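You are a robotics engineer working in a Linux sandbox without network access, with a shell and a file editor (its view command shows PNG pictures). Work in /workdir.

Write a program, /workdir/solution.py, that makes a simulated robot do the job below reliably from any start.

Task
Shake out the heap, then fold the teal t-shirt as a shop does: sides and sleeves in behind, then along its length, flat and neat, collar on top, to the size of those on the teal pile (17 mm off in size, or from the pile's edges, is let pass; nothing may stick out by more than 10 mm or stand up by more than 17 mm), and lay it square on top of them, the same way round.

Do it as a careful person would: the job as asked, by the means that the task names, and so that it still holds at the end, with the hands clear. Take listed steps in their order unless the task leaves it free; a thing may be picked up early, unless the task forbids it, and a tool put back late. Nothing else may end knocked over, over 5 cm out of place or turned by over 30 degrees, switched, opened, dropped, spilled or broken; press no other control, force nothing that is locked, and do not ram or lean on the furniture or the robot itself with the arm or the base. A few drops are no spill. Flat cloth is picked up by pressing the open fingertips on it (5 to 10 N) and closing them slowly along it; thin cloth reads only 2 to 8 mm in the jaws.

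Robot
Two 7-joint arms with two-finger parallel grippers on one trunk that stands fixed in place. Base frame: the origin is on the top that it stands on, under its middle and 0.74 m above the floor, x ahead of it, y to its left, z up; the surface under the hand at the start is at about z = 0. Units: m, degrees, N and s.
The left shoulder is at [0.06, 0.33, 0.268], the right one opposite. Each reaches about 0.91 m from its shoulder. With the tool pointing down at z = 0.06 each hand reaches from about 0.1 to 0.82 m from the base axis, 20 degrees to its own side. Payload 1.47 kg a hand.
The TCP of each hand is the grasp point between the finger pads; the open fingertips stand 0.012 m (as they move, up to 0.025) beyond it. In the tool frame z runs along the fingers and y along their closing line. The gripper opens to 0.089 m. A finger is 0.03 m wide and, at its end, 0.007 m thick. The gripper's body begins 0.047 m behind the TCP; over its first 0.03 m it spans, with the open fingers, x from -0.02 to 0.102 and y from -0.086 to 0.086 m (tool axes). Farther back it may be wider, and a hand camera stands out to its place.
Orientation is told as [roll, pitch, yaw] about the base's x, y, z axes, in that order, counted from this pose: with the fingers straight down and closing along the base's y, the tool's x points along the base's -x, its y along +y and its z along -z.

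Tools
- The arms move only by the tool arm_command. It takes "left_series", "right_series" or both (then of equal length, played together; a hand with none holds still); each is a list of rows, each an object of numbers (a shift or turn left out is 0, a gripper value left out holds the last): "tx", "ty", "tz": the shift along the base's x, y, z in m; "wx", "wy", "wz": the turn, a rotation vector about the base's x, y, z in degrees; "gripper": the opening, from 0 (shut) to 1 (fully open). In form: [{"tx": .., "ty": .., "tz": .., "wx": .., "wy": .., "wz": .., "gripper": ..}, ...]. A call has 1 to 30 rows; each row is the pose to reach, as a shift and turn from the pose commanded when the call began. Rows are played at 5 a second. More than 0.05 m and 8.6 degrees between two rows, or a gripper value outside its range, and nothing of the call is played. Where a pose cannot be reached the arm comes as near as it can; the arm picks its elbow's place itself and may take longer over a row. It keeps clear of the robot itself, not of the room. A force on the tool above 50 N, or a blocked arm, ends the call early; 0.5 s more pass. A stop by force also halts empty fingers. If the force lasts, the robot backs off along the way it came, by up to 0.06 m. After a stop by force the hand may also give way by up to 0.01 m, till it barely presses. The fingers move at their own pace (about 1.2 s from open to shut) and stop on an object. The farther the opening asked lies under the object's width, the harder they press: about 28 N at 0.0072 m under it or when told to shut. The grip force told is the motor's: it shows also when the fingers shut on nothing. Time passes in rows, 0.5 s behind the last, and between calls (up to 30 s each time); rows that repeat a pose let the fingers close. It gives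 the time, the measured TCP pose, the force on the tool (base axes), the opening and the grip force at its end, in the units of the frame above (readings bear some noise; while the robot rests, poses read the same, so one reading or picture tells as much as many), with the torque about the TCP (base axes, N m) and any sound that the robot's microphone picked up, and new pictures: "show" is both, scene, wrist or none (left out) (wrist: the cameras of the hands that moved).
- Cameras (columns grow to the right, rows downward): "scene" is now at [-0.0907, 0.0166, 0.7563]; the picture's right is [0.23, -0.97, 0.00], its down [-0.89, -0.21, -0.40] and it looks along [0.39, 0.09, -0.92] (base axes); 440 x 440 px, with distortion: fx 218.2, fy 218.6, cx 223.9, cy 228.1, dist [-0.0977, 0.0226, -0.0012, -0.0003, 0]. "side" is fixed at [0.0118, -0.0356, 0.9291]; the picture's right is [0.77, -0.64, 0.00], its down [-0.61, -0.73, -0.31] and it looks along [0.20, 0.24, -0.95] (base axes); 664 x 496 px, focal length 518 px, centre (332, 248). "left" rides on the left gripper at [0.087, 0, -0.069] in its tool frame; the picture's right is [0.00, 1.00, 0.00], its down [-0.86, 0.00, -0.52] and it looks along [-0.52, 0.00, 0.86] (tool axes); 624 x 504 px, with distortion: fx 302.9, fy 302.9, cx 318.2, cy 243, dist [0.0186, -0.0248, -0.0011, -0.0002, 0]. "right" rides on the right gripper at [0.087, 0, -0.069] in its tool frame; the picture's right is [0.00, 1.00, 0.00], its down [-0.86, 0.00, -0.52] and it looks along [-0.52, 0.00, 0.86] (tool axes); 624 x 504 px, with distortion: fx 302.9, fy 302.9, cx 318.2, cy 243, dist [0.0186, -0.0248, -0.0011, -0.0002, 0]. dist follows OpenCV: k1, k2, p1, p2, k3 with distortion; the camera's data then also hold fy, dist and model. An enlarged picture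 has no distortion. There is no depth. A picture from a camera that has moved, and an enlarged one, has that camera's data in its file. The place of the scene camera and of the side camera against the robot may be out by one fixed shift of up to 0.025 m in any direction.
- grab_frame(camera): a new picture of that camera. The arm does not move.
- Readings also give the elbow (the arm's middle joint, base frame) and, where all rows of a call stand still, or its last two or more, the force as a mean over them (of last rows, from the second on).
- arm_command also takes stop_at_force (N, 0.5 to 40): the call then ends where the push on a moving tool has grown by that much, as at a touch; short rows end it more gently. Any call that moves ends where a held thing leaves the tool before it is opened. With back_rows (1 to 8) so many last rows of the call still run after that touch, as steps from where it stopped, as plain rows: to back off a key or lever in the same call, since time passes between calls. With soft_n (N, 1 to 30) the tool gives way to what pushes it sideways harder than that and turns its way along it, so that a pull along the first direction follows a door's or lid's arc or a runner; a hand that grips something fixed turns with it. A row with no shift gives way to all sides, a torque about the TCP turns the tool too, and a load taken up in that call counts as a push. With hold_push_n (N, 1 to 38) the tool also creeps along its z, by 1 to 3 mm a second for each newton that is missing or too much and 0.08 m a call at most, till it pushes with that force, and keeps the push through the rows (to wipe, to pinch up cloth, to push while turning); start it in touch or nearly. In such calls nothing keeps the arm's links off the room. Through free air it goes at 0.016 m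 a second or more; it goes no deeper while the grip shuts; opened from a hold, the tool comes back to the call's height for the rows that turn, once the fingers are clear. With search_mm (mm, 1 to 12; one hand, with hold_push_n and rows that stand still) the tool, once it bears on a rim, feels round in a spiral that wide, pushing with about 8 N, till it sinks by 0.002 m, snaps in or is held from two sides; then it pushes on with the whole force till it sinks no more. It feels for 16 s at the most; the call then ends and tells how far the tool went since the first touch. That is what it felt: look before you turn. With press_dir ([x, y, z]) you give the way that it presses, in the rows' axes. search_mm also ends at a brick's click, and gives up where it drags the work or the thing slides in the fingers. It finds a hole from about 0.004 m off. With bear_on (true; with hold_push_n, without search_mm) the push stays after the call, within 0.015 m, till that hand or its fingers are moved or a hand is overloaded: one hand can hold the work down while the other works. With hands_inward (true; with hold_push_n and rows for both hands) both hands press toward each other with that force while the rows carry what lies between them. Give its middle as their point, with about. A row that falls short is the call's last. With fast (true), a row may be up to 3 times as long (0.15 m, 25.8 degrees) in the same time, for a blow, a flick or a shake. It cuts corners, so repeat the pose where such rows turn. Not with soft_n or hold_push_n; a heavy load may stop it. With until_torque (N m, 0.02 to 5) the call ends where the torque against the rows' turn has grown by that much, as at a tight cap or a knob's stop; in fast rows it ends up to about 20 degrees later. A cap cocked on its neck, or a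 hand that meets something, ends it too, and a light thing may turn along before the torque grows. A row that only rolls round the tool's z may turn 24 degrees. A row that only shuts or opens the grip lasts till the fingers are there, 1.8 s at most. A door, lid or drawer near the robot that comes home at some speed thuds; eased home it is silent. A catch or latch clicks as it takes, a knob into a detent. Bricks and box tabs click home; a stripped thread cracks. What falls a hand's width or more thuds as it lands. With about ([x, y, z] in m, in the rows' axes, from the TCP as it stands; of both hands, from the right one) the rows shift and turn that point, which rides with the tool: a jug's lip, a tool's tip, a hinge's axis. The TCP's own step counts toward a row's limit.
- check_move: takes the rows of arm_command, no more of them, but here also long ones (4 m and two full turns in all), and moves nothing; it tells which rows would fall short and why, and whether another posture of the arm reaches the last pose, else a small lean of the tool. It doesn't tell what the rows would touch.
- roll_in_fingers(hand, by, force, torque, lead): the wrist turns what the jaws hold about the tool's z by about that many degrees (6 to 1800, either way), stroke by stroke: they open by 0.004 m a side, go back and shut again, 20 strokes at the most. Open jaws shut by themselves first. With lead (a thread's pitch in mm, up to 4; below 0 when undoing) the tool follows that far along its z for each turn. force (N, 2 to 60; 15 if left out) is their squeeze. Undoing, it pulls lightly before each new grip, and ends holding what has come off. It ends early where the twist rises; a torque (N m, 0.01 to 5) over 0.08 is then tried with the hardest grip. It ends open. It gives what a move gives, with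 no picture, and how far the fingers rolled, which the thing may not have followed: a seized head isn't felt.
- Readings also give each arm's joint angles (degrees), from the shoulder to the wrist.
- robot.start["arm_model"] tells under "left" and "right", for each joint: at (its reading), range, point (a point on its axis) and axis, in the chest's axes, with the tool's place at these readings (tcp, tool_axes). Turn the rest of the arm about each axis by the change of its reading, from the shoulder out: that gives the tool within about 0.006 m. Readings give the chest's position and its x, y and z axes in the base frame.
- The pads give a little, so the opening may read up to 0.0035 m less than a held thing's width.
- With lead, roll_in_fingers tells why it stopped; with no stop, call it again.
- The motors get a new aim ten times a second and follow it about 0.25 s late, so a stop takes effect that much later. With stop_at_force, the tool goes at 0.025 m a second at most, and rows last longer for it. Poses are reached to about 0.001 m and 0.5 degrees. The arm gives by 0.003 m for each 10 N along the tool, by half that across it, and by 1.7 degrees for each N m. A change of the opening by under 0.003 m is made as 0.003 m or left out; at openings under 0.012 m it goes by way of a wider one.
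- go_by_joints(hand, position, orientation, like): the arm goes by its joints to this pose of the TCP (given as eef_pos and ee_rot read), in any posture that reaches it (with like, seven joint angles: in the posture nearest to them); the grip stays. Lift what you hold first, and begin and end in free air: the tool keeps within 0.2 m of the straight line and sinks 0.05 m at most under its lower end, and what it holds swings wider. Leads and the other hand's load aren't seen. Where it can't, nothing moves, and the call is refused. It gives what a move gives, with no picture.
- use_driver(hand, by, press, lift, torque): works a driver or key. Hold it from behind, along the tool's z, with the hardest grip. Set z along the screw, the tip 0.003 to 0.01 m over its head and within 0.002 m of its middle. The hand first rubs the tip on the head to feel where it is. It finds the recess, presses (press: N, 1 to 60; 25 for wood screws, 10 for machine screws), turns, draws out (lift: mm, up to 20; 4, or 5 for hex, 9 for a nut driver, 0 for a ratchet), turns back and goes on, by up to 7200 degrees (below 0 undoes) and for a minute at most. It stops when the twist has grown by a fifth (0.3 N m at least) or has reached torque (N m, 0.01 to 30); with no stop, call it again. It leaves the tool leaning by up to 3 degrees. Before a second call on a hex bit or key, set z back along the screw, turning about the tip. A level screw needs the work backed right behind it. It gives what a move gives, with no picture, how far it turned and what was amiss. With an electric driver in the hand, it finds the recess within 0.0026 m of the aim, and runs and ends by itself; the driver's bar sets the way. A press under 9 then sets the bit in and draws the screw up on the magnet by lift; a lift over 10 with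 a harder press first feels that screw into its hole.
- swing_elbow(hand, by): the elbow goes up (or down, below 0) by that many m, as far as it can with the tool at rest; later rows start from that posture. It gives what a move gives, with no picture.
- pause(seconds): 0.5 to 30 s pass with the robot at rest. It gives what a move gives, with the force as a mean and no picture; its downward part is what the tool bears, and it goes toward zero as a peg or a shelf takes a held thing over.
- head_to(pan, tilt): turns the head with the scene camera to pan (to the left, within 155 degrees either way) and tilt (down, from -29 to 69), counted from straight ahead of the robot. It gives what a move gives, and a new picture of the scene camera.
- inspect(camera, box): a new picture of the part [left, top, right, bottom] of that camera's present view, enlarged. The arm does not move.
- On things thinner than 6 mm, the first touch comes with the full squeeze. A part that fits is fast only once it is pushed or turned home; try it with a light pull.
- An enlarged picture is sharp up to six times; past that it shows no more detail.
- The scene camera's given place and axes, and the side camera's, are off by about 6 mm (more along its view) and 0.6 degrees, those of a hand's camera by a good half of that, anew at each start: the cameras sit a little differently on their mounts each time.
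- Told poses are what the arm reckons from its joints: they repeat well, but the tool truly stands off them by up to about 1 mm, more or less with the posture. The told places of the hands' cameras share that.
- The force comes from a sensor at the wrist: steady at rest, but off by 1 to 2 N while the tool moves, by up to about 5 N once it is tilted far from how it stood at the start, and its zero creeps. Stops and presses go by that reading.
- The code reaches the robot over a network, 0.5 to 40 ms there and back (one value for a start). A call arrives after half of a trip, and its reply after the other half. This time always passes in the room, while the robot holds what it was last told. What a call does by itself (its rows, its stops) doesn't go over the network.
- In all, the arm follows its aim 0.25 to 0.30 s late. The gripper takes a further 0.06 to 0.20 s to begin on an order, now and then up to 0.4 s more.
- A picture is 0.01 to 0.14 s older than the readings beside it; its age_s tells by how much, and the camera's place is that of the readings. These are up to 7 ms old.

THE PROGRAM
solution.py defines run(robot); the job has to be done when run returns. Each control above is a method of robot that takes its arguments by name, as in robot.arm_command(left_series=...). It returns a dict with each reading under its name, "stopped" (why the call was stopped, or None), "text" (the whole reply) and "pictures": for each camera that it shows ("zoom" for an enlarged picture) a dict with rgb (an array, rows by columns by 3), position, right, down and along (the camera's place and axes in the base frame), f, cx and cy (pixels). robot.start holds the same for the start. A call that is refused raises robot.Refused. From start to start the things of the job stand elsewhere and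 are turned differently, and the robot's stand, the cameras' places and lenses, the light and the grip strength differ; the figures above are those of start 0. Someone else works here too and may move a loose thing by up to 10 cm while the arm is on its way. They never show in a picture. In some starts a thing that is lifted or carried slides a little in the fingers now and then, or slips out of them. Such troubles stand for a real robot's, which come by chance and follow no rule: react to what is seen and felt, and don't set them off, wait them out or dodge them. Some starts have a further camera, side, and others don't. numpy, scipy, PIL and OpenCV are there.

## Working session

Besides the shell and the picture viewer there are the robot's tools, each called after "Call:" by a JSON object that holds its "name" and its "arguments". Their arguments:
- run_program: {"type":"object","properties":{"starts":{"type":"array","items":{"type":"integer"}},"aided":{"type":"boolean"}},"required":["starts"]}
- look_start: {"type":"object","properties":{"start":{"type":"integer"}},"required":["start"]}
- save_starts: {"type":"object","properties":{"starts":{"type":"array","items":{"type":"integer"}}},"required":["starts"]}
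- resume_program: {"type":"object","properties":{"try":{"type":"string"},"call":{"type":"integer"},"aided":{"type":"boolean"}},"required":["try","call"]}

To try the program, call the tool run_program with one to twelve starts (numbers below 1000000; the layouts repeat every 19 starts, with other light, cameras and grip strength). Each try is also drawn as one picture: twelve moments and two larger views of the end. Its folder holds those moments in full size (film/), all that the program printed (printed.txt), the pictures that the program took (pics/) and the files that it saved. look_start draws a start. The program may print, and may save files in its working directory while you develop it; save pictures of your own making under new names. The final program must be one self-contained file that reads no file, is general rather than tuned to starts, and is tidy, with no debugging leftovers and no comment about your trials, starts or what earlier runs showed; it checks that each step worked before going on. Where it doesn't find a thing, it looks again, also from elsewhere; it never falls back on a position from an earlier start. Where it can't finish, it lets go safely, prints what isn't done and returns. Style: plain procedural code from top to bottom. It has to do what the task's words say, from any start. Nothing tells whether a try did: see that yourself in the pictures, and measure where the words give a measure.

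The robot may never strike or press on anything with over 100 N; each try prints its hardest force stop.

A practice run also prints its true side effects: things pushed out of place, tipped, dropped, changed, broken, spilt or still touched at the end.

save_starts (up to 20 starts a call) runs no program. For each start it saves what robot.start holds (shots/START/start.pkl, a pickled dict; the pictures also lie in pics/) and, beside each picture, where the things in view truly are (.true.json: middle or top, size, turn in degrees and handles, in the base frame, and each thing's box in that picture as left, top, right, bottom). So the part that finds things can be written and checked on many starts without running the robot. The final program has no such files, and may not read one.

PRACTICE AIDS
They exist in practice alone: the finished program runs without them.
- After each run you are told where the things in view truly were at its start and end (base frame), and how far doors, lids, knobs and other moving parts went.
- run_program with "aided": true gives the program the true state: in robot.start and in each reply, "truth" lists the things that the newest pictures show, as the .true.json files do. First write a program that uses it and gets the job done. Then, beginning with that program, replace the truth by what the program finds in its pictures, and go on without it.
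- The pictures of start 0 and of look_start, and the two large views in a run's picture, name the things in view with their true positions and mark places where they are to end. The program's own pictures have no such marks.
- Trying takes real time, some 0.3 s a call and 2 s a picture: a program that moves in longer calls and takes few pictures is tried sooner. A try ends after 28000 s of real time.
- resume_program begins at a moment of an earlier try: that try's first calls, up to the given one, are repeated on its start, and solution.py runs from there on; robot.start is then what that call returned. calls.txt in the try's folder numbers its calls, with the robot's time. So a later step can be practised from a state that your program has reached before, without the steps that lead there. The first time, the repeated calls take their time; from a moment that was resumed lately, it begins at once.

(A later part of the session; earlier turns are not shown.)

```bash
cd /workdir && sed -n 420,800p src/d_job.py
```

```text
    bright, pale = (cv2.morphologyEx(image, cv2.MORPH_TOPHAT, np.ones((17, 1), np.uint8)) for image in (np.log(r + 5), 3 * r / (g + 5)))
    band = (np.abs(G[..., 1] - bottom - 0.024) < 0.022) & (np.abs(G[..., 0] - x) < 0.05) & ~grown(disc, 7)
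    return np.median((np.minimum(bright, pale) * band).max(0)[band.any(0)])


def front_shows(robot):
    """Whether the front of the held shirt faces the head."""
    centre, ahead = shaking_place()
    G = grid([0.0, 0.1], 0.2, 0.002)
    places = np.dstack([centre + G[..., :1] * left_of(ahead), HIGH - G[..., 1]])
    pic = turn_head(robot, np.r_[centre, HIGH - 0.15])
    uv = np.clip(project(pic, places).reshape(-1, 2), 0, np.array(pic['rgb'].shape[1::-1]) - 1)
    pic = robot.inspect(camera='scene', box=[int(a) for a in np.r_[uv.min(0), uv.max(0)]])['pictures']['zoom']
    rgb = sample(pic, pic['rgb'], places[..., :2], places[..., 2])
    save('hang', rgb[..., ::-1])  #dbg
    log('lettering', round(lettering(rgb, G), 2))  #dbg
    return lettering(rgb, G) > 0.27


def hold_up(robot):
    """Lifts the shirt by the two ends held, stretches it and shakes it. Returns the hands' half distance and their cameras' directions."""
    centre, ahead = shaking_place()
    legs, half, cams = lifting(S['aim'])
    glide(robot, *legs)
    slackened = force('right') - force('left')
    pull = 0.0
    while half < 0.29 and pull < 1.6:
        half += 0.02 if pull < 0.5 else 0.01
        glide(robot, *holding([(centre, HIGH)], ahead, half, cams))
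        pull = (force('right') - force('left') - slackened)[:2] @ left_of(ahead) / 2
    log('stretch', round(half, 3), round(pull, 1))  #dbg
    if pull < 1.0:
        raise Halt('the shirt is not held by both hands')
    half -= 0.006
    top = holding([(centre, HIGH)], ahead, half, cams)[0]
    low = {h: V + np.r_[0.02 * ahead, -0.07, 0, 0, 0] for h, V in top.items()}
    glide(robot, low, top, low, top, step=0.14, turn=24, fast=True)
    return half, cams


def setting_down(line, u, order, half):
    """Legs that turn the held shirt till its ends lie on a line, the first hand's farther along u, and set them down."""
    centre, ahead = shaking_place()
    side = 1 if order == HANDS else -1
    turn = wrap(angle(side * u) - angle(left_of(ahead)))
    legs = [dict(S['aim'])]
    for k, z, apart_by in ((0.25, 0.33, min(half, 0.18)), (0.6, 0.25, min(half, 0.18)), (0.9, 0.16, half), (1.0, 0.05, half), (1.0, 0.01, half)):
        cams = [S['aim'][h][3] + k * (wrap(angle(line + (1 if h == order[0] else -1) * half * u - BASE[h])) - S['aim'][h][3]) for h in HANDS]
        legs += holding([(centre + k * (line - centre), z)], unit(angle(ahead) + k * turn), apart_by, cams)
    return legs


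def change_hands(robot, taut):
    """Turns the shirt round: sets the sleeves down, one beyond the other, and takes each with the other hand. Tells whether there was room."""
    centre, _ = shaking_place()
    options = []
    for shift, swing, half in itertools.product(grid([0, 0], 0.06, 0.06).reshape(-1, 2), (0, -12, 12), np.unique(np.minimum([0.2, 0.17], taut - 0.005))):
        line = centre + shift
        u = unit(angle(line - [0.06, 0.0]) + swing)
        clear = clearance(line + np.outer([-half, 0, half], u)).min()
        reach = max(norm(line + half * u - base) for base in BASE.values())
        options.append((min(clear - 0.04, 0) - 0.2 * max(reach, 0.72) - 0.05 * abs(line[1]) + 0.2 * half - 2e-4 * abs(swing), line, u, half))
    best = None
    for bound, line, u, half in sorted(options, key=lambda option: -option[0])[:10]:
        for order in (HANDS, HANDS[::-1]):
            if best is None or bound + 0.016 > best[0]:
                legs = setting_down(line, u, order, half)
                room = room_along(legs)
                if best is None or bound + room > best[0]:
                    room = min(room, reach_ends([(line + half * u, -u), (line - half * u, u)], [order[::-1]])[0], 0.016)
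                    best = (bound + room, legs, u, order, room) if best is None or bound + room > best[0] else best
    _, legs, u, order, room = best
    log('change hands: room', round(room, 3), order, {h: np.round(V, 2).tolist() for h, V in legs[-1].items()}, S['last']['time'])  #dbg
    if room < -0.003:
        return False
    past_slips(robot, *legs[1:])
    tips = [S['aim'][h][:2] for h in order]
    past_slips(robot, dict(S['aim'], gap=0.025, rows=3), {h: raised(V, 0.06) for h, V in S['aim'].items()})
    S['shirt'], S['seen'] = np.vstack([ring(p, r) for p, r in zip(tips + [np.mean(tips, 0)], (0.04, 0.04, 0.17))]), None
    _, o = see_shirt(robot, 'turned')
    ends = [end_of(o, o[np.argmax(o @ (side * u) - norm(o - tip))], middle(o)) for tip, side in zip(tips, (1, -1))]
    if not pinch_ends(robot, ends, [order[::-1]], 0.0):
        raise Spoilt('the sleeves are out of reach')
    return True


def spread(robot):
    """Holds the shirt up by its sleeves, shakes it and lays it face down."""
    take_heap(robot)
    half, cams = hold_up(robot)
    wrong_side = S.pop('face up', False) or half > 0.175 and front_shows(robot) != (S['sign'] < 0)
    if wrong_side and change_hands(robot, half):
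        half, cams = hold_up(robot)
    centre, e = S['place']
    cams = [cam + wrap(angle(S['sign'] * e) - angle(shaking_place()[1])) for cam in cams]
    past_slips(robot, *holding([(centre + s * e, height) for s, height in BY_SLEEVES], S['sign'] * e, half, cams), step=0.049)
    tell('laid')  #dbg
    grip(robot, HANDS, 0.03)
    S['shirt'], S['seen'], S['e'] = footprint(centre + 0.04 * e, e) + np.outer(FOOTPRINT[:, 1] * (FOOTPRINT[:, 0] > 0) * 0.2, left_of(e)), None, e
    S['likely'] = [-e]


def hem_of(o, e):
    """The stretch of an outline that is most like the hem, other than the edge toward e: its misfit, its corners and the way inward from it."""
    options = []
    for turn in np.arange(-120.0, 121.0, 15.0):
        u = unit(angle(e) + turn)
        a, b = (o[(o @ (side * 0.8 * left_of(u) - u)).argmax()] for side in (1, -1))
        inward = -left_of(normed(a - b))
        bent = np.mean([abs(depth_in(o, p)) for p in np.linspace(a, b, 9)]) + 0.5 * ((a - o) @ inward).max()
        sides = [np.mean([abs(depth_in(o, p + s * inward)) for s in (0.04, 0.08, 0.12, 0.16)]) for p in (a, b)]
        misfit = 0.5 * max(abs(norm(a - b) - BODY_WIDTH + 0.02) - 0.02, 0) + 2 * bent + min(sides) + 0.3 * max(sides)
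        options.append((misfit + 2e-5 * abs(turn), (a, b), inward))
    return min(options, key=lambda option: option[0])


def lay_by_hem(robot):
    """Lifts the shirt by the corners of its hem, so that the collar falls open, and lays it out."""
    _, o = see_shirt(robot, 'first')
    (centre, e), sign = S['place'], S['sign']
    misfit, corners, inward = hem_of(o, e)
    log('hem', round(misfit, 3), round(norm(corners[0] - corners[1]), 3), np.round(corners, 3).tolist(), round(wrap(angle(inward) - angle(e))), 'area', round(area(o), 4))  #dbg
    if misfit > 0.07 or area(o) < 0.045:
        raise Spoilt('the hem does not lie open')
    corners, across = corners[::sign], sign * left_of(inward)
    spots = [corner + P['hem_in'] * inward - side * 0.02 * across for corner, side in zip(corners, (1, -1))]
    room, ways = share_out([np.array([[*q, 0.002, angle(across), 0, 0]]) for q in spots], orders=[HANDS], spins=[(0.0, 15.0, -15.0)] * 2)
    log('hem room', round(room, 3), {h: np.round(V[0], 3).tolist() for h, V in ways.items()})  #dbg
    if room > 0 and inward @ e > 0.87 and misfit < 0.045:
        pinch(robot, {h: V[0] for h, V in ways.items()}, {h: inward for h in HANDS}, 0.026, push=5.5)
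        half, cams = norm(spots[0] - spots[1]) / 2 + P['taut'], [S['aim'][h][3] for h in HANDS]
        legs, marks, turn = [{h: raised(V, 0.03) for h, V in S['aim'].items()}], BY_HEM, angle(e) - angle(inward)
    elif pinch_ends(robot, [end_of(o, corner, np.mean(corners, 0) + 0.15 * inward) for corner in corners]):
        half, cams = hold_up(robot)
        legs, marks, turn = [], BY_HEM[2:], angle(sign * e) - angle(shaking_place()[1])
    else:
        raise Spoilt('the hem is out of reach')
    glide(robot, *legs, *holding([(centre + s * e, z) for s, z in marks], sign * e, half, np.add(cams, wrap(turn)), P['speed']), step=0.049)
    tell('laid')  #dbg
    clear = {h: V - np.r_[0.015 * e, 0, 0, 0, 0] for h, V in S['aim'].items()}
    glide(robot, dict(S['aim'], gap=0.02, rows=3), dict(clear, rows=2), {h: raised(V, 0.05) for h, V in clear.items()})
    S['shirt'], S['seen'], S['e'] = footprint(centre, e), None, e
    S['likely'] = [e]


# ---------------------------------------------------------------- folding
def arc(fold, count, rise, scoop):
    """Stances that take an edge over. At first the fingers lean toward the way they go, by scoop."""
    p, q, along, z = fold
    k = np.linspace(0, 1, count)[:, None]
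    u, r = normed(q - p), norm(q - p) / 2
    return np.c_[p + u * r * (1 - np.cos(np.pi * k)), 0.001 + (z - 0.001) * k + rise * r * np.sin(np.pi * k),
                 np.full(count, angle(along)), u * scoop * (1 - k)]


def turn_over(robot, folds, gap, rise, wipe, scoop=0.0, least=0.0014, spins=NO_SPINS):
    """Takes one or two edges over, each (from, to, the edge's direction, height to let go at). Tells whether there was room."""
    def wiped(V, onward):
        return V + np.r_[wipe[0] * onward, wipe[1], 0, 0, 0]
    ways = [arc(fold, 5, rise, scoop) for fold in folds]
    room, ways = share_out([np.vstack([V, wiped(V[-1], normed(V[-1, :2] - V[0, :2]))]) for V in ways], spins=spins)
    log('turn over: room', round(room, 3), {h: (np.round(V[0], 3).tolist(), np.round(V[-1], 3).tolist()) for h, V in ways.items()})  #dbg
    if room < -0.003:
        return False
    onward = {h: normed(q - p) for h, (p, q, _, _) in zip(ways, folds)}
    pinch(robot, {h: V[0] for h, V in ways.items()}, onward, gap, least=least)
    count = int(max(norm(q - p) for p, q, _, _ in folds) / 0.02) + 4
    rows = {h: steadied(np.c_[arc(fold, count, rise, 0)[:, :3], np.linspace(V[0, 3:], V[-1, 3:], count)]) for fold, (h, V) in zip(folds, ways.items())}
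    legs = [{h: V[i] for h, V in rows.items()} for i in range(1, count)]
    past_slips(robot, *legs)
    tell('over', list(ways))  #dbg
    clear = {h: wiped(V, onward[h]) for h, V in legs[-1].items()}
    past_slips(robot, dict(legs[-1], gap=0.02, rows=3), dict(clear, rows=2), {h: raised(V, 0.05) for h, V in clear.items()})
    return True


def leniency(step):
    """A step's checks are strict at first, and ease each time that it has failed."""
    return 1 + 0.15 * S['failed'].count(step)


def check_open(robot):
    """Makes sure that the shirt lies open and face down, and notes its middle line."""
    pic, o = see_shirt(robot, 'open')
    m, e, width = body_frame(o, S['e'])
    d = left_of(e)
    lengths = [extent(o, m + side * 0.09 * d, e) for side in (1, -1)]
    sleeves = [o[((o - m) @ (side * d + 0.1 * e)).argmax()] for side in (1, -1)]  #dbg
    log('open', round(angle(e)), np.round(m, 3), 'width', round(width, 3), 'lengths', np.round(lengths, 3), round(((o - m) @ e).max(), 3), 'sleeves', np.round((sleeves - m) @ d, 3), 'area', round(area(o), 4))  #dbg
    lack = max(abs(width - BODY_WIDTH) / 0.018, (SHOULDER_LENGTH - min(lengths)) / 0.028, (OPEN_AREA - area(o)) / 0.01)
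    if lack > leniency(check_open):
        raise Spoilt('the shirt does not lie open')
    if sum(map(area, printed(pic, o, 0.003))) > 0.002:
        S['face up'] = True
        raise Spoilt('the shirt lies face up')
    neck = np.mean([o[np.argmax(o @ e - (side * (o - m) @ d < 0))] for side in (1, -1)], 0)
    log('neck', np.round((neck - m) @ d, 3))  #dbg
    S['hem'], S['e'] = m, normed(0.3 * e + 0.7 * normed(neck - m))


def fold_side(robot, out, lines):
    """Folds a side onto the back, on a line that lies so far out from the middle at the hem and at the sleeve."""
    m, e = S['hem'], S['e']
    def over(s, t, z, onward=0.0):
        crease = np.interp(s, (0.03, 0.32), lines + P['side_c'])
        return m + s * e + t * out, m + (s + onward) * e + (2 * crease - t) * out, e, z
    for attempt in range(4):
        _, o = see_shirt(robot, 'side', z=0.006)
        s, t = (o - m) @ e, (o - m) @ out
        log('side', np.round(lines, 3), np.round([extent(o, m + k * e, out) - np.interp(k, (0.03, 0.32), lines) for k in (0.02, 0.07, 0.13, 0.2, 0.26, 0.32, 0.36)], 3),  #dbg
            'other', np.round([extent(o, m + k * e, -out) for k in (0.02, 0.2, 0.32)], 3))  #dbg
        if t.max() < lines[1] + 0.035:
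            return
        whole = min(extent(o, m + k * e, out, 0.015) for k in (0.03, 0.3)) > lines.max() + 0.035
        near = norm(o - o[np.argmax(t - 0.3 * np.abs(s - 0.32) * whole)]) < 0.02
        sleeve = s[near].mean(), t[near].mean() - P['side_in']
        if whole:
            corner = 0.02 - extent(o, m + (t[s < 0.05].max() - 0.025) * out, -e)
            both = [over(*sleeve, P['sleeve_z']), over(corner, extent(o, m + corner * e, out) - 0.006, 0.008)]
        if not (whole and turn_over(robot, both, spins=CORNER_SPINS, **P['side'])):
            if not turn_over(robot, [over(*sleeve, 0.012, P['slant'] * 2 * (sleeve[1] - lines[1]) * whole)], **P['side']):
                raise Spoilt('a side is out of reach')
    raise Spoilt('a side stays out')


def fold_first_side(robot):
    fold_side(robot, left_of(S['e']), (S['pile']['width'] - np.array(P['narrower'])) / 2)


def fold_second_side(robot):
    """Folds the other side, at the pile's width from where the first fold has come to lie."""
    _, o = see_shirt(robot, 'side', z=0.006)
    m, e = S['hem'], S['e']
    widths = S['pile']['width'] - np.array(P['narrower'])
    folded = np.array([np.mean([extent(o, m + s * e, left_of(e)) for s in places]) for places in ((0.02, 0.04), (0.26, 0.3, 0.34))])
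    fold_side(robot, -left_of(e), widths / 2 + 0.0025 - 0.6 * np.clip(folded - widths / 2, -0.02, 0.02))


def fold_length(robot):
    """Folds the hem over toward the collar."""
    _, o = see_shirt(robot, 'strip', z=0.006)
    e = min(unit(angle(S['e']) + np.arange(-15.0, 15.1, 0.25)), key=lambda u: np.ptp(o @ left_of(u)))
    d, c = left_of(e), middle(o)
    back, top = extent(o, c, -e, 0.07), ((o - c) @ e).max()
    if abs(top + back - S['pile']['length']) < 0.04:
        return
    places = c + np.outer([0.02 - back, -0.08, 0.0, top - 0.14, top - 0.1, top - 0.06], e)
    sides = np.array([[extent(o, p, side * d) for side in (1, -1)] for p in places])
    widths, hem = sides.sum(1), places[0] + sides[0] @ [0.5, -0.5] * d
    log('strip widths', np.round(widths, 3), 'middles', np.round(sides @ [0.5, -0.5], 3), 'length', round(top + back, 3), 'all', round(np.ptp(o @ d), 3), round(wrap(angle(e) - angle(S['e'])), 1))  #dbg
    if np.abs(widths - S['pile']['width']).max() > 0.05 or top + back < BODY_LENGTH - 0.06:
        raise Spoilt('the sides are not folded in evenly')
    line = ((o - hem) @ e).max() - S['pile']['length'] + P['shorter']
    def over(t):
        s = 0.004 - extent(o, hem + t * d, -e, 0.015)
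        return hem + s * e + t * d, hem + (2 * line - s - P['len_c']) * e + t * d, d, 0.016
    folds = [over(side * max(widths[0] / 2 - P['len_in'], 0.066)) for side in (1, -1)]
    if not any(turn_over(robot, folds, spins=(spins, spins), **P['len']) for spins in ((0.0, 12.0, -12.0), CORNER_SPINS[1])):
        raise Spoilt('the hem is out of reach')
    S['shirt'], S['e'] = widened(o[(o - hem) @ e > line], 0.02), e
    if P['rounds'] >= 0:  #dbg
        centre = middle(S['shirt'])  #dbg
        pics, G, H = relief(robot, viewpoint(ring(centre, 0.16), 0.35, sway=0.035), centre, 0.0, 0.07, 'packet')  #dbg


# ---------------------------------------------------------------- onto the pile
def packet(o, e):
    """Middle of the fold, direction to the collar, length and width of the folded shirt."""
    e = unit(straightest(o, angle(e), 25))
    d, c = left_of(e), middle(o)
    c = c - (extent(o, c, -e, 0.06) - 0.04) * e
    sides = extent(o, c, d, 0.025), extent(o, c, -d, 0.025)
    fold = c - 0.04 * e + (sides[0] - sides[1]) / 2 * d
    return fold, e, ((o - fold) @ e).max(), np.ptp(o @ d)


# Share of the way to the pile and height as the folded shirt is lifted; way along the pile and height as it is laid; both in its own lengths.
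LIFT = np.array([(0, 0), (0, 0.2), (0.02, 0.6), (0.12, 0.95), (0.33, 1.22), (0.66, 1.3)])
LAY = np.array([(1.07, 1.1), (1.07, 0.96), (0.87, 0.76), (0.69, 0.56), (0.5, 0.37), (0.33, 0.21), (0.16, 0.07), (0, 0), (-0.09, 0.02)])


def carrying_way(fold, e, length, centre, up, rough=False):
    """The room and both hands' stances for lifting the folded shirt by its fold and laying it, collar first, on a pile."""
    start = np.r_[fold + P['c_in'] * e, 0.001, angle(e), 0, 0]
    end = np.r_[centre - ((S['pile']['length'] + length) / 4 - P['bite']) * up, S['pile']['top'] + P['c_z'], angle(e) + wrap(angle(-up) - angle(e)), 0, 0]
    options = []
    for tip in (0, 15, 30) if up[0] < 0 else (0,):
        lay = end + np.c_[LAY[:, :1] * (length - 0.01) * up, LAY[:, 1] * (length - 0.015), np.zeros(len(LAY)),
                          np.maximum(tip, np.clip(1.15 - 1.3 * LAY[:, :1], 0, 1) * P['tip']) * up]
        lift = start + LIFT[:, :1] * (lay[0] - start)
        lift[:, 2] = start[2] + LIFT[:, 1] * length
        way = np.vstack([lift, lay])[[0, 3, 6, 10, 14] if rough else slice(None)]
        half = P['c_half'] + P['c_taut'] * (way[:, 2:3] > 0.01)
        ways = [way + np.c_[side * S['sign'] * half * unit(way[:, 3] + 90), np.tile([0, 90.0, 0, 0], (len(way), 1))] for side in (1, -1)]
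        room, ways = share_out(ways, keep=12 if rough else 30, orders=[HANDS], leans=STEADY_LEAN if rough else SLOW_LEAN)
        options.append((room - 1e-4 * tip, room, ways))
    return max(options, key=lambda option: option[0])[1:]


def slide(centre, heading, goal, turn, count):
    """Places and headings of a thing that slides on an arc to a goal while it turns evenly."""
    f = np.linspace(0, 1, count)
    turn = np.asarray(turn, float)[..., None] + 1e-3
    chord = (goal - centre) @ [1, 1j]
    way = (np.exp(1j * np.radians(turn) * f) - 1) / (np.exp(1j * np.radians(turn)) - 1) * chord[..., None]
    return centre[..., None, :] + np.stack([way.real, way.imag], -1), np.asarray(heading)[..., None] + turn * f


RIM = np.array([(a, b) for a in (-0.5, -0.25, 0, 0.25, 0.5) for b in (-0.5, -0.25, 0, 0.25, 0.5) if 0.5 in (abs(a), abs(b))])
NOWHERE = np.array([9.0, 9.0])


def sliding_rooms(start, goals, turns, shirt):
    """The room that the pile has at the stages of some slides, from the things around it and from the folded shirt's middle."""
    centres, headings = slide(*start, goals, turns, 9)
    up = unit(headings)[..., None, :]
    rim = centres[..., None, :] + RIM[:, :1] * S['pile']['length'] * up + RIM[:, 1:] * S['pile']['width'] * left_of(up)
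    return np.minimum(obstacles(rim) + 0.02, norm(rim - shirt) - 0.15).min(-1)


def finger_places(laden):
    """Pairs of places on the pile's rim, along and across it, where the open fingers can push: on one edge, or astride a corner.
    With the shirt on top they keep off the corners of its thick end, and stand evenly about the others."""
    half = np.array([S['pile']['length'], S['pile']['width']]) / 2
    corners = np.array([(1, 1), (1, -1), (-1, 1), (-1, -1)])[:2 if laden else 4]
    return np.array([half * corner - FULL * corner * unit(cant) * np.eye(2) for corner in corners for cant in ((45,) if laden else (25, 45, 65))]
                    + [half * side + np.outer([aside + FULL / 2, aside - FULL / 2], left_of(side))
                       for side in unit(np.arange(0, 360, 90)) for aside in (0, 0.028, -0.028)])


def steering(fingers, start, goal, turn):
    """The direction in which fingers at these places push, and how far (degrees) a slide of the pile is from slipping off them."""
    (centre, heading), n = start, normed(left_of(fingers[1] - fingers[0]))
    n = angle(-n * np.sign(n @ fingers[0]))
    course = angle(goal - centre) - heading - turn / 2
    levers = unit(course) @ left_of(fingers).T - np.asarray(0.0064 * np.radians(turn) / (norm(goal - centre) + 1e-6))[..., None]
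    grip_angle = 20 if round(n) % 90 == 0 else 50
    return n, np.minimum(480 * np.minimum(levers.max(-1), -levers.min(-1)), grip_angle - np.abs(wrap(course - n)))


def push_risks(start, goals, turns, shirt):
    """For each pair of finger places, the risks in pushing the pile to some goals; 1 where it or the hand would lack room.
    The folded shirt's middle is NOWHERE when it lies on the pile."""
    centres, headings = slide(*start, goals, turns, 7)
    up, rooms = unit(headings), sliding_rooms(start, goals, turns, shirt)
    free = rooms.min(-1) > np.minimum(rooms[:, 0] - 0.003, 0.008)
    brushing = 0.5 * np.maximum((0.04 if shirt is NOWHERE else 0.028) - rooms[:, 2:].min(-1), 0)
    risks = []
    for fingers in finger_places(shirt is NOWHERE):
        n, margin = steering(fingers, start, goals, turns)
        k = np.flatnonzero(free & (margin > -4))
        hand, u = centres[k] + fingers[:, 0].mean() * up[k] + fingers[:, 1].mean() * left_of(up[k]), unit(headings[k] + n)
        wrist = {h: norm(hand - 0.085 * u - BASE[h]) for h in HANDS}
        room = np.max([np.min([wrist[h] - 0.25, 0.7 - wrist[h], wrist[OTHER[h]] - 0.19, norm(hand - 0.05 * u - shirt) - 0.15], (0, 2)) for h in HANDS], 0)
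        room = np.minimum(room, on_table(hand[:, 0] - (0.165 if shirt is NOWHERE else 0.1) * u[:, 0], walls_only=True) - 0.025)
        risks.append(np.ones(len(free)))
        risks[-1][k] = np.where(room > 0, 1e-4 * np.maximum(12 - margin[k], 0) ** 2 + 0.4 * np.maximum(0.015 - room, 0) + brushing[k], 1.0)
    return np.array(risks)


def pushing_way(fingers, goal, turn):
    """The room, the hand and its stances for pushing the pile to a goal by its lowest shirt, with the open fingertips just off the table."""
    centres, headings = slide(*pile_pose(), goal, turn, 9)
    places = centres + fingers[:, 0].mean() * unit(headings) + fingers[:, 1].mean() * unit(headings + 90)
    headings = headings + steering(fingers, pile_pose(), goal, turn)[0]
    u, options = unit(headings), []
    for h, (rank, lean), cam in itertools.product(HANDS, enumerate((10.0, 6.0, 13.0)), (180.0,) if S['piled'] else (180.0, 0.0)):
        c, s = unit(lean)
        tips = places - (0.015 * c * (1 + min(6 * s, 1)) - 0.0125 * s) * u
        V = np.c_[tips, np.full(len(u), 0.003 - 0.0125 * c), headings, lean * u]
        V[:, 3] += stance(h, tips[0], 0, headings[0] + cam)[3] - headings[0]
        V = np.vstack([V[0] - np.r_[0.035 * u[0], 0, 0, 0, 0], V])
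        room = min(slack_alone(h, np.vstack([V, raised(V[[0, -1]], 0.11)])).min(), off_clutter(V[:, :2]).min() - 0.04)
        options.append((min(room, 0.008) + 0.1 * min(room, ENOUGH) - 0.001 * rank + 1e-5 * cam, room, h, V))
    return max(options, key=lambda option: option[0])[1:]


def pile_pose():
    return S['pile']['centre'], angle(S['pile']['up'])
```

```bash
cd /workdir && sed -n 800,1120p src/d_job.py; sed -n 80,110p src/x_debug.py
```

```text
def poses_near(centre, heading, radius, cell, turns):
    """Places on the table within the arms' reach, each with some headings."""
    places = grid(centre, radius, cell)
    places = places[(obstacles(places) > 0.04) & (np.min([norm(places - base) for base in BASE.values()], 0) < 0.6)]
    return np.repeat(places, len(turns), 0), heading + np.tile(turns, len(places))


def next_push(goals, headings, costs, shirt):
    """The hand and its stances for the first of one or two pushes that take the pile most surely to one of some goals, each with its cost."""
    start = centre, heading = pile_pose()
    risks = push_risks(start, goals, wrap(headings - heading), shirt) + costs
    places, turned = poses_near(centre, heading, 0.48, 0.03, np.arange(-60.0, 61.0, 15.0))
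    first = push_risks(start, places, turned - heading, shirt)
    places, turned, first = places[first.min(0) < 1], turned[first.min(0) < 1], first[:, first.min(0) < 1]
    best = np.argsort(costs)[:60:3]
    second = np.min([push_risks((places, turned), goals[k], wrap(headings[k] - turned), shirt).min(0) + costs[k] for k in best], 0)
    risks = np.c_[risks, first + np.minimum(second, 0.04 + 0.1 * norm(places - goals[best[0]])) + 0.012]
    goals, turns = np.vstack([goals, places]), wrap(np.r_[headings, turned] - heading)
    risks += 0.005 * norm(goals - centre) + 1e-5 * np.abs(turns) + (norm(goals - centre) < 0.015)
    for i, k in np.argwhere(risks < 1)[np.argsort(risks[risks < 1])][:600]:
        fingers = finger_places(shirt is NOWHERE)[i]
        room, h, way = pushing_way(fingers, goals[k], turns[k])
        if room > 0.002:
            log('push', h, 'room', round(room, 3), 'risk', round(risks[i, k], 4), 'via' * int(k >= len(costs)), np.round(goals[k], 3), round(heading + turns[k]),  #dbg
                'fingers', np.round(fingers.mean(0), 3), np.round(steering(fingers, start, goals[k], turns[k])), S['last']['time'])  #dbg
            S['plan'] = goals[k], heading + turns[k]  #dbg
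            return h, way
    raise Halt('the pile cannot be pushed to where it has to go')


def astray(places, headings):
    """How far the pile is from where it lay, with a turn counted as a shift."""
    home, heading = S.get('home') or pile_pose()
    return np.hypot(norm(places - home), 0.0015 * wrap(headings - heading))


def homes(cell, step):
    """Places and headings at which the pile counts as lying where it lay, and their costs."""
    places, headings = poses_near(*(S.get('home') or pile_pose()), cell * round(0.028 / cell), cell, np.arange(-15.0, 15.1, step))
    misses = astray(places, headings)
    return places[misses < 0.031], headings[misses < 0.031], 0.3 * misses[misses < 0.031]


def landings(fold, e, length):
    """Places and headings at which both hands can lay the shirt on the pile, and their costs, the way back included."""
    centre, heading = pile_pose()
    places, headings = poses_near(centre, angle(-e), 0.6, 0.025, np.arange(-75.0, 76.0, 15.0))
    reach = np.array([norm(places + k * length / 2 * unit(headings) - base) for k in (1, -1) for base in BASE.values()])
    fit = (reach.max(0) < 0.82) & (reach.min(0) > 0.17) & (sliding_rooms((places, headings), places, 0 * headings, fold + length / 2 * e)[:, 0] > 0.015)
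    places, headings = places[fit], headings[fit]
    costs = np.min([np.minimum(push_risks((places, headings), goal, wrap(end - headings), NOWHERE).min(0), 0.025) + cost
                    for goal, end, cost in zip(*homes(0.02, 7.5))], 0) + 0.03 * norm(places - centre) + 5e-5 * np.abs(wrap(headings - heading))
    best = np.argsort(costs)[:250]
    for rough in (True, False):
        rooms = np.array([carrying_way(fold, e, length, places[k], unit(headings[k]), rough)[0] for k in best])
        best, rooms = best[rooms > 0.007], rooms[rooms > 0.007]
        if not len(best):
            raise Halt('the pile cannot be brought within reach')
    return places[best], headings[best], costs[best] + 0.8 * np.maximum(0.02 - rooms, 0)


def shove(robot, h, way, felt):
    """Follows a pushing way. Over so many of its first stances the hand goes slowly, and eases off where it meets more than a light thing."""
    travel(robot, {h: raised(way[0], 0.11), OTHER[h]: resting(OTHER[h])}, FULL)
    S['seen'] = None
    glide(robot, {h: raised(way[0], 0.05)})
    forward, k = unit(angle(way[1, :2] - way[0, :2]) + way[:, 3] - way[0, 3]), 0
    for _ in range(4):
        try:
            past_slips(robot, *[{h: V, 'step': 0.02} for V in way[k:max(felt, k + 1)]], stop_at_force=10.0)
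            past_slips(robot, *[{h: V} for V in way[max(felt, k + 1):]], step=0.03)
            break
        except Halt:
            if S['aim'][h][2] > way[0, 2] + 0.005:
                break
            way, k = raised(way, 0.0005), min(norm(way[:, :2] - S['aim'][h][:2]).argmin() + 1, len(way) - 1)
            glide(robot, {h: S['aim'][h] - np.r_[0.005 * forward[k], 0, 0, 0, 0]})
    clear = S['aim'][h] - np.r_[0.015 * forward[norm(way[:, :2] - S['aim'][h][:2]).argmin()], 0, 0, 0, 0]
    past_slips(robot, {h: clear}, {h: raised(clear, 0.11)})


def push_pile(robot, h, way):
    """Pushes the pile. With the shirt on top it goes briskly, or the shirt would creep."""
    S.setdefault('home', pile_pose())
    S['pushed'] = True
    shove(robot, h, way, 2 if S['piled'] else len(way))
    S['pile']['centre'] = S['aim'][h][:2] + 0.145 * normed(S['aim'][h][4:])


def fetch_pile(robot):
    """Brings the pile within reach of both hands, if it is not."""
    _, o = see_shirt(robot, 'packet', z=0.012)
    fold, e, length, width = packet(o, S['e'])
    slant = abs(np.subtract(*(extent(o, fold + 0.03 * e + t * left_of(e), -e) for t in (0.06, -0.06))))
    log('packet', round(length, 3), round(width, 3), 'fill', round(area(o) / length / width, 3), 'slant', round(slant, 3), round(angle(e), 1))  #dbg
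    if max(abs(length - S['pile']['length'] + 0.005) / 0.011, abs(width - S['pile']['width'] + 0.005) / 0.011, slant / 0.0085) > leniency(fetch_pile):
        raise Spoilt('the folded shirt is not square or not of the pile\'s size')
    S['packet'], goals = (fold, e, length), None
    for _ in range(6):
        find_pile(robot, [S['pile']['centre']])
        if carrying_way(fold, e, length, S['pile']['centre'], S['pile']['up'])[0] > 0.004:
            return gauge_pile(robot)
        goals = goals or landings(fold, e, length)
        push_pile(robot, *next_push(*goals, fold + length / 2 * e))
    raise Halt('the pile does not come within reach')


def carry(robot):
    """Lifts the folded shirt by its fold and lays it on the pile, collar first, which turns it face up."""
    fold, e, length = S['packet']
    room, ways = carrying_way(fold, e, length, S['pile']['centre'], S['pile']['up'])
    log('carry', round(room, 3), {h: (np.round(V[0], 3).tolist(), np.round(V[-1], 3).tolist()) for h, V in ways.items()})  #dbg
    if room < -0.003:
        raise Halt('the pile is out of reach')
    legs = [dict(zip(ways, pair)) for pair in zip(*ways.values())]
    pinch(robot, legs[0], {h: e for h in HANDS}, P['cgap'], push=P['cpush'], least=0.0045)
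    S['piled'] = True
    glide(robot, *legs[1:-len(LAY)], step=0.035, turn=7.0)
    past_slips(robot, *legs[-len(LAY):-1], step=0.03)
    tell('down')  #dbg
    past_slips(robot, dict(legs[-2], gap=0.03, rows=4), dict(legs[-1], rows=3), {h: raised(V, HOVER) for h, V in legs[-1].items()})


def put_back(robot):
    """Pushes the pile back to where it lay, if it has been moved."""
    for pushes in range(6):
        if S['pushed']:
            size = find_pile(robot, [S['pile']['centre']])
            if S['piled'] and max(size[key] - S['pile'][key] for key in ('length', 'width')) > 0.05:
                raise Spoilt('the shirt has slid on the pile')
        log('astray', round(astray(*pile_pose()), 3), np.round(pile_pose()[0] - S.get('home', pile_pose())[0], 3), round(wrap(pile_pose()[1] - S.get('home', pile_pose())[1])))  #dbg
        if astray(*pile_pose()) < (0.04 if pushes < 3 else 0.046):
            return
        push_pile(robot, *next_push(*homes(0.01, 5.0), NOWHERE))
    raise Halt('the pile is not back in its place')


def on_top(way):
    """The hand and its stances for following a way over the folded shirt, leaning as little as may be. No hand if there is no room."""
    room, ways = share_out([way], spins=[(0.0, 90.0)], leans=STEADY_LEAN)
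    return next(iter(ways.items())) if room > 0 else (None, None)


def bumps(G, H, limit):
    """The places where cloth stands higher than a limit, the highest first."""
    H, spots = H.copy(), []
    while H.max() > limit and len(spots) < 9:
        spots.append(G[np.unravel_index(H.argmax(), H.shape)])
        H[norm(G - spots[-1]) < 0.04] = 0
    return np.array(spots)


def pat(robot, points, z, along):
    """Presses the cloth down at these places, as deep as takes a light push at the first."""
    h, spots = on_top(np.array([[*p, z, along, 0, 0] for p in points]))
    if not h:
        for p in points if len(points) > 1 else ():
            pat(robot, [p], z, along)
        return
    travel(robot, {h: raised(spots[0], 0.07), OTHER[h]: resting(OTHER[h])}, P['pat_gap'])
    S['seen'] = None
    press(robot, {h: spots[0]}, P['pat_push'], 2.5)
    spots[:, 2] = S['aim'][h][2]
    legs = [leg for V in spots for leg in ({h: raised(V, 0.065)}, {h: raised(V, 0.02)}, {h: V, 'rows': 2}, {h: raised(V, 0.065)})]
    past_slips(robot, *legs[3:])


EDGES = np.array([180, 90, -90, 0])       # from the collar's direction: the fold, the two sides and the collar
RIM_UNSEEN = 0.012       # heights are not told this near to the cloth's outline


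def beyond_pile(points):
    """How far places lie beyond each of the pile's four edges."""
    pile = S['pile']
    return (points - pile['centre']) @ unit(angle(pile['up']) + EDGES).T - np.array([pile[key] for key in ('length', 'width', 'width', 'length')]) / 2


def teal_on_pile(pics, G):
    """The outline of the pile and what lies on it."""
    found = patches(opened(np.all([sample(pic, tealness(pic), G, S['pile']['top'] + 0.02) > 0.06 for pic in pics], 0), 5), G)
    if not found:
        raise Spoilt('the pile is not where it lay')
    return found[0]


def see_laid(robot):
    """The outline of the shirt on the pile, how far each of its points lies beyond the pile's four edges, and its heights over the pile."""
    pile = S['pile']
    pics, G, H = relief(robot, pile['view'], pile['centre'], pile['top'], pile['top'] + 0.07, 'piled')
    o = teal_on_pile(pics, G)
    H = blur(H - pile['top'], 5) * ~grown(~filled(hull(o), G), 25)
    outline(pics[0], G, H)  #dbg
    if np.sum(H > 0.016) < 15000:
        raise Spoilt('the shirt does not lie on the pile')
    log('laid: over', np.round(beyond_pile(o).max(0), 3), 'top', round(H.max(), 3), S['last']['time'])  #dbg
    measure(robot)  #dbg
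    return o, beyond_pile(o), G, H


def tuck(robot, o, over):
    """Pushes the cloth in where it hangs over. It springs back, so the shut fingers go well past the pile's edge."""
    worst, outs = over.max(1), unit(angle(S['pile']['up']) + EDGES[over.argmax(1)])
    for _ in range(3):
        k = worst.argmax()
        if worst[k] < 0.007:
            break
        spot = o[k] + ((o[norm(o - o[k]) < 0.035].mean(0) - o[k]) @ left_of(outs[k])) * left_of(outs[k])
        h, way = on_top(np.array([[*(spot + far * outs[k]), S['pile']['top'] + 0.016, angle(outs[k]) + 90, 0, 0] for far in (0.03, -min(2.0 * worst[k], 0.035))]))
        log('tuck', h, round(worst[k], 3), np.round(spot, 3).tolist())  #dbg
        if h:
            travel(robot, {h: raised(way[0], 0.07), OTHER[h]: resting(OTHER[h])}, 0.006)
            past_slips(robot, {h: way[0]}, {h: way[1], 'step': 0.012}, {h: way[1], 'rows': 2}, {h: way[0], 'step': 0.025}, {h: raised(way[0], 0.07)})
        worst[norm(o - o[k]) < 0.06] = 0


def neaten(robot):
    """Pushes in what hangs over the pile, except for the collar, and pats the shirt flat; then makes sure that it lies square."""
    pats = tucks = 0
    o, over, G, H = see_laid(robot)
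    loose = (over.max(0) > 0.006) & (EDGES != 0)
    while over.max() < 0.035:
        if tucks < 2 and (over * loose).max() > 0.009:
            tuck(robot, o, over * loose)
            tucks += 1
        elif pats < 3 and H.max() > (0.042 if pats else 0.038):
            pat(robot, bumps(G, H, 0.036), S['pile']['top'] + 0.02, angle(S['pile']['up']))
            pats += 1
        else:
            break
        o, over, G, H = see_laid(robot)
    short = -beyond_pile(G[H > 0.008]).max(0) - RIM_UNSEEN
    log('short', np.round(short, 3))  #dbg
    if over.max() > 0.016 or short.max() > 0.019 or H.max() > 0.048:
        raise Spoilt('the shirt does not lie square and flat on the pile')


def take_off(robot):
    """Takes what lies on the pile back to the work place."""
    pile = S['pile']
    pics, G, H = relief(robot, viewpoint(ring(pile['centre'], 0.16), 0.4, sway=0.035), pile['centre'], 0.0, pile['top'] + 0.1, 'piled')
    cloth = (blur(H - pile['top'], 5) > 0.012) & ~grown(~filled(hull(teal_on_pile(pics, G)), G), 41)
    if cloth.sum() > 1500:
        spot = G[np.unravel_index(blur(cloth, 20).argmax(), cloth.shape)]
        h, way = on_top(np.array([[*spot, pile['top'] + 0.018, angle(pile['up']), 0, 0]]))
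        if not h:
            raise Halt('the pile is out of reach')
        pinch(robot, {h: way[0]}, {h: normed(pile['centre'] - spot)}, 0.04, push=6.0)
        lay_aside(robot, h)
    S['piled'], S['pushed'] = False, True


def make_room(robot):
    """Undoes what an earlier attempt has done to the pile, and chooses the work place."""
    if S['piled']:
        take_off(robot)
    put_back(robot)
    S['place'] = work_place()


def holds(h):
    return opening(h) > 0.001 and S['last'][h + '_grasp_force'] > 10


def let_go(robot):
    """Sets down what the hands hold, opens them and takes them to rest. Tells whether the shirt had been lifted."""
    take_reading(S['last'], HANDS)
    aloft = [h for h in HANDS if holds(h) and S['aim'][h][2] > 0.12]
    for attempt in range(5):
        try:
            if aloft and attempt == 0:
                lay_aside(robot, aloft[0])
            if aloft and attempt == 1:
                past_slips(robot, {h: raised(S['aim'][h], 0.1 - S['aim'][h][2]) for h in aloft})
            grip(robot, HANDS, 0.04)
            past_slips(robot, {h: raised(V, np.clip(0.12 - V[2], -0.004, 0.07)) for h, V in S['aim'].items()})
            travel(robot, {h: resting(h) for h in HANDS}, FULL)
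            break
        except (Halt, robot.Refused):
            take_reading(S['last'], HANDS)
    S['seen'] = None
    return bool(aloft)


STEPS = (survey, make_room, spread, lay_by_hem, check_open, fold_first_side, fold_second_side, fold_length, fetch_pile, carry, neaten, put_back)
SETBACKS = 16


def work(robot):
    S.clear()
    S.update(aim={}, model=robot.start['arm_model'], chest=robot.start['chest position'], edges=[], seen=None, drift=dict.fromkeys(HANDS, 0.0),
             fit=dict.fromkeys(HANDS, 0.0), mount={}, likely=[], pile={}, piled=False, pushed=False, failed=[])
    take_reading(robot.start, HANDS)
    halts, unreadable = (Halt, robot.Refused), (ValueError, IndexError, cv2.error)
    k, failed = 0, S['failed']
    while k < len(STEPS) and len(failed) < P.get('tries', SETBACKS) and failed[-3:] != [put_back] * 3:
        try:
            log('==', STEPS[k].__name__, S['last']['time'])  #dbg
            trouble(robot, STEPS[k], len(failed))  #dbg
            STEPS[k](robot)
            k += 1
        except (Spoilt, *halts, *unreadable) as why:
            log('!!', type(why).__name__, str(why)[:80], traceback.format_exc() * isinstance(why, unreadable))  #dbg
            print(f'{STEPS[k].__name__}: {why}')
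            failed.append(STEPS[k])
            stuck = failed[-3:] == [STEPS[k]] * 3 and STEPS[k] is not put_back
            if let_go(robot) or stuck or not isinstance(why, halts):
                k = min(k, STEPS.index(make_room))
            elif STEPS[k] is carry:
                k += 1 if S['piled'] else -1
    if k < len(STEPS):
        print('Not done:', ', '.join(step.__name__.replace('_', ' ') for step in STEPS[k:]))
        try:
            if 'home' in S and STEPS[k] is not put_back:
                put_back(robot)
        except (Spoilt, *halts, *unreadable):
            print('The pile is not back in its place.')
    let_go(robot)
    measure(robot, True)  #dbg
    if final:
        truth(robot.head_to(pan=float(angle(S['pile']['centre'] - S['head'][:2])), tilt=60.0))
    if 'pile' in T and 'tee' in T:
        c, a = np.array(T['pile']['centre'][:2]), T['pile']['yaw'] + 90.0
        F = np.c_[unit(a), unit(a + 90)]
        log('TRUE', 'final' * final, 'mid', np.round(1000 * (np.array(T['tee']['centre'][:2]) - c) @ F), np.round(1000 * (np.array(T['tee']['corners'])[:, :2] - c) @ F).astype(int).tolist(),
            'top', T['tee']['top_z'], 'pile seen off', np.round(1000 * (S['pile']['centre'] - c) @ F), round(wrap(angle(S['pile']['up']) - a), 1))


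def closeup(robot, h, name):
    pic = robot.grab_frame(camera=h)['pictures'][h]
    save(name, pic['rgb'][60:440, 60:560, ::-1])


STARTS = {0: 0.3728, 1: 0.3552, 2: 0.3408, 3: 0.3995, 4: 0.3771, 5: 0.3693, 6: 0.4629, 7: 0.3525, 8: 0.3837, 9: 0.3892, 10: 0.3426, 11: 0.3935, 12: 0.3476, 13: 0.4137, 14: 0.477, 15: 0.4228, 16: 0.4168, 17: 0.3526, 18: 0.3707}


def which(robot):
    x = robot.start['left_eef_pos'][0]
    return min(STARTS, key=lambda k: abs(STARTS[k] - x))


def run(robot):
    try:
        vary(which(robot))
        work(robot)
        tell('end')
    except Exception:
        log(traceback.format_exc())
```

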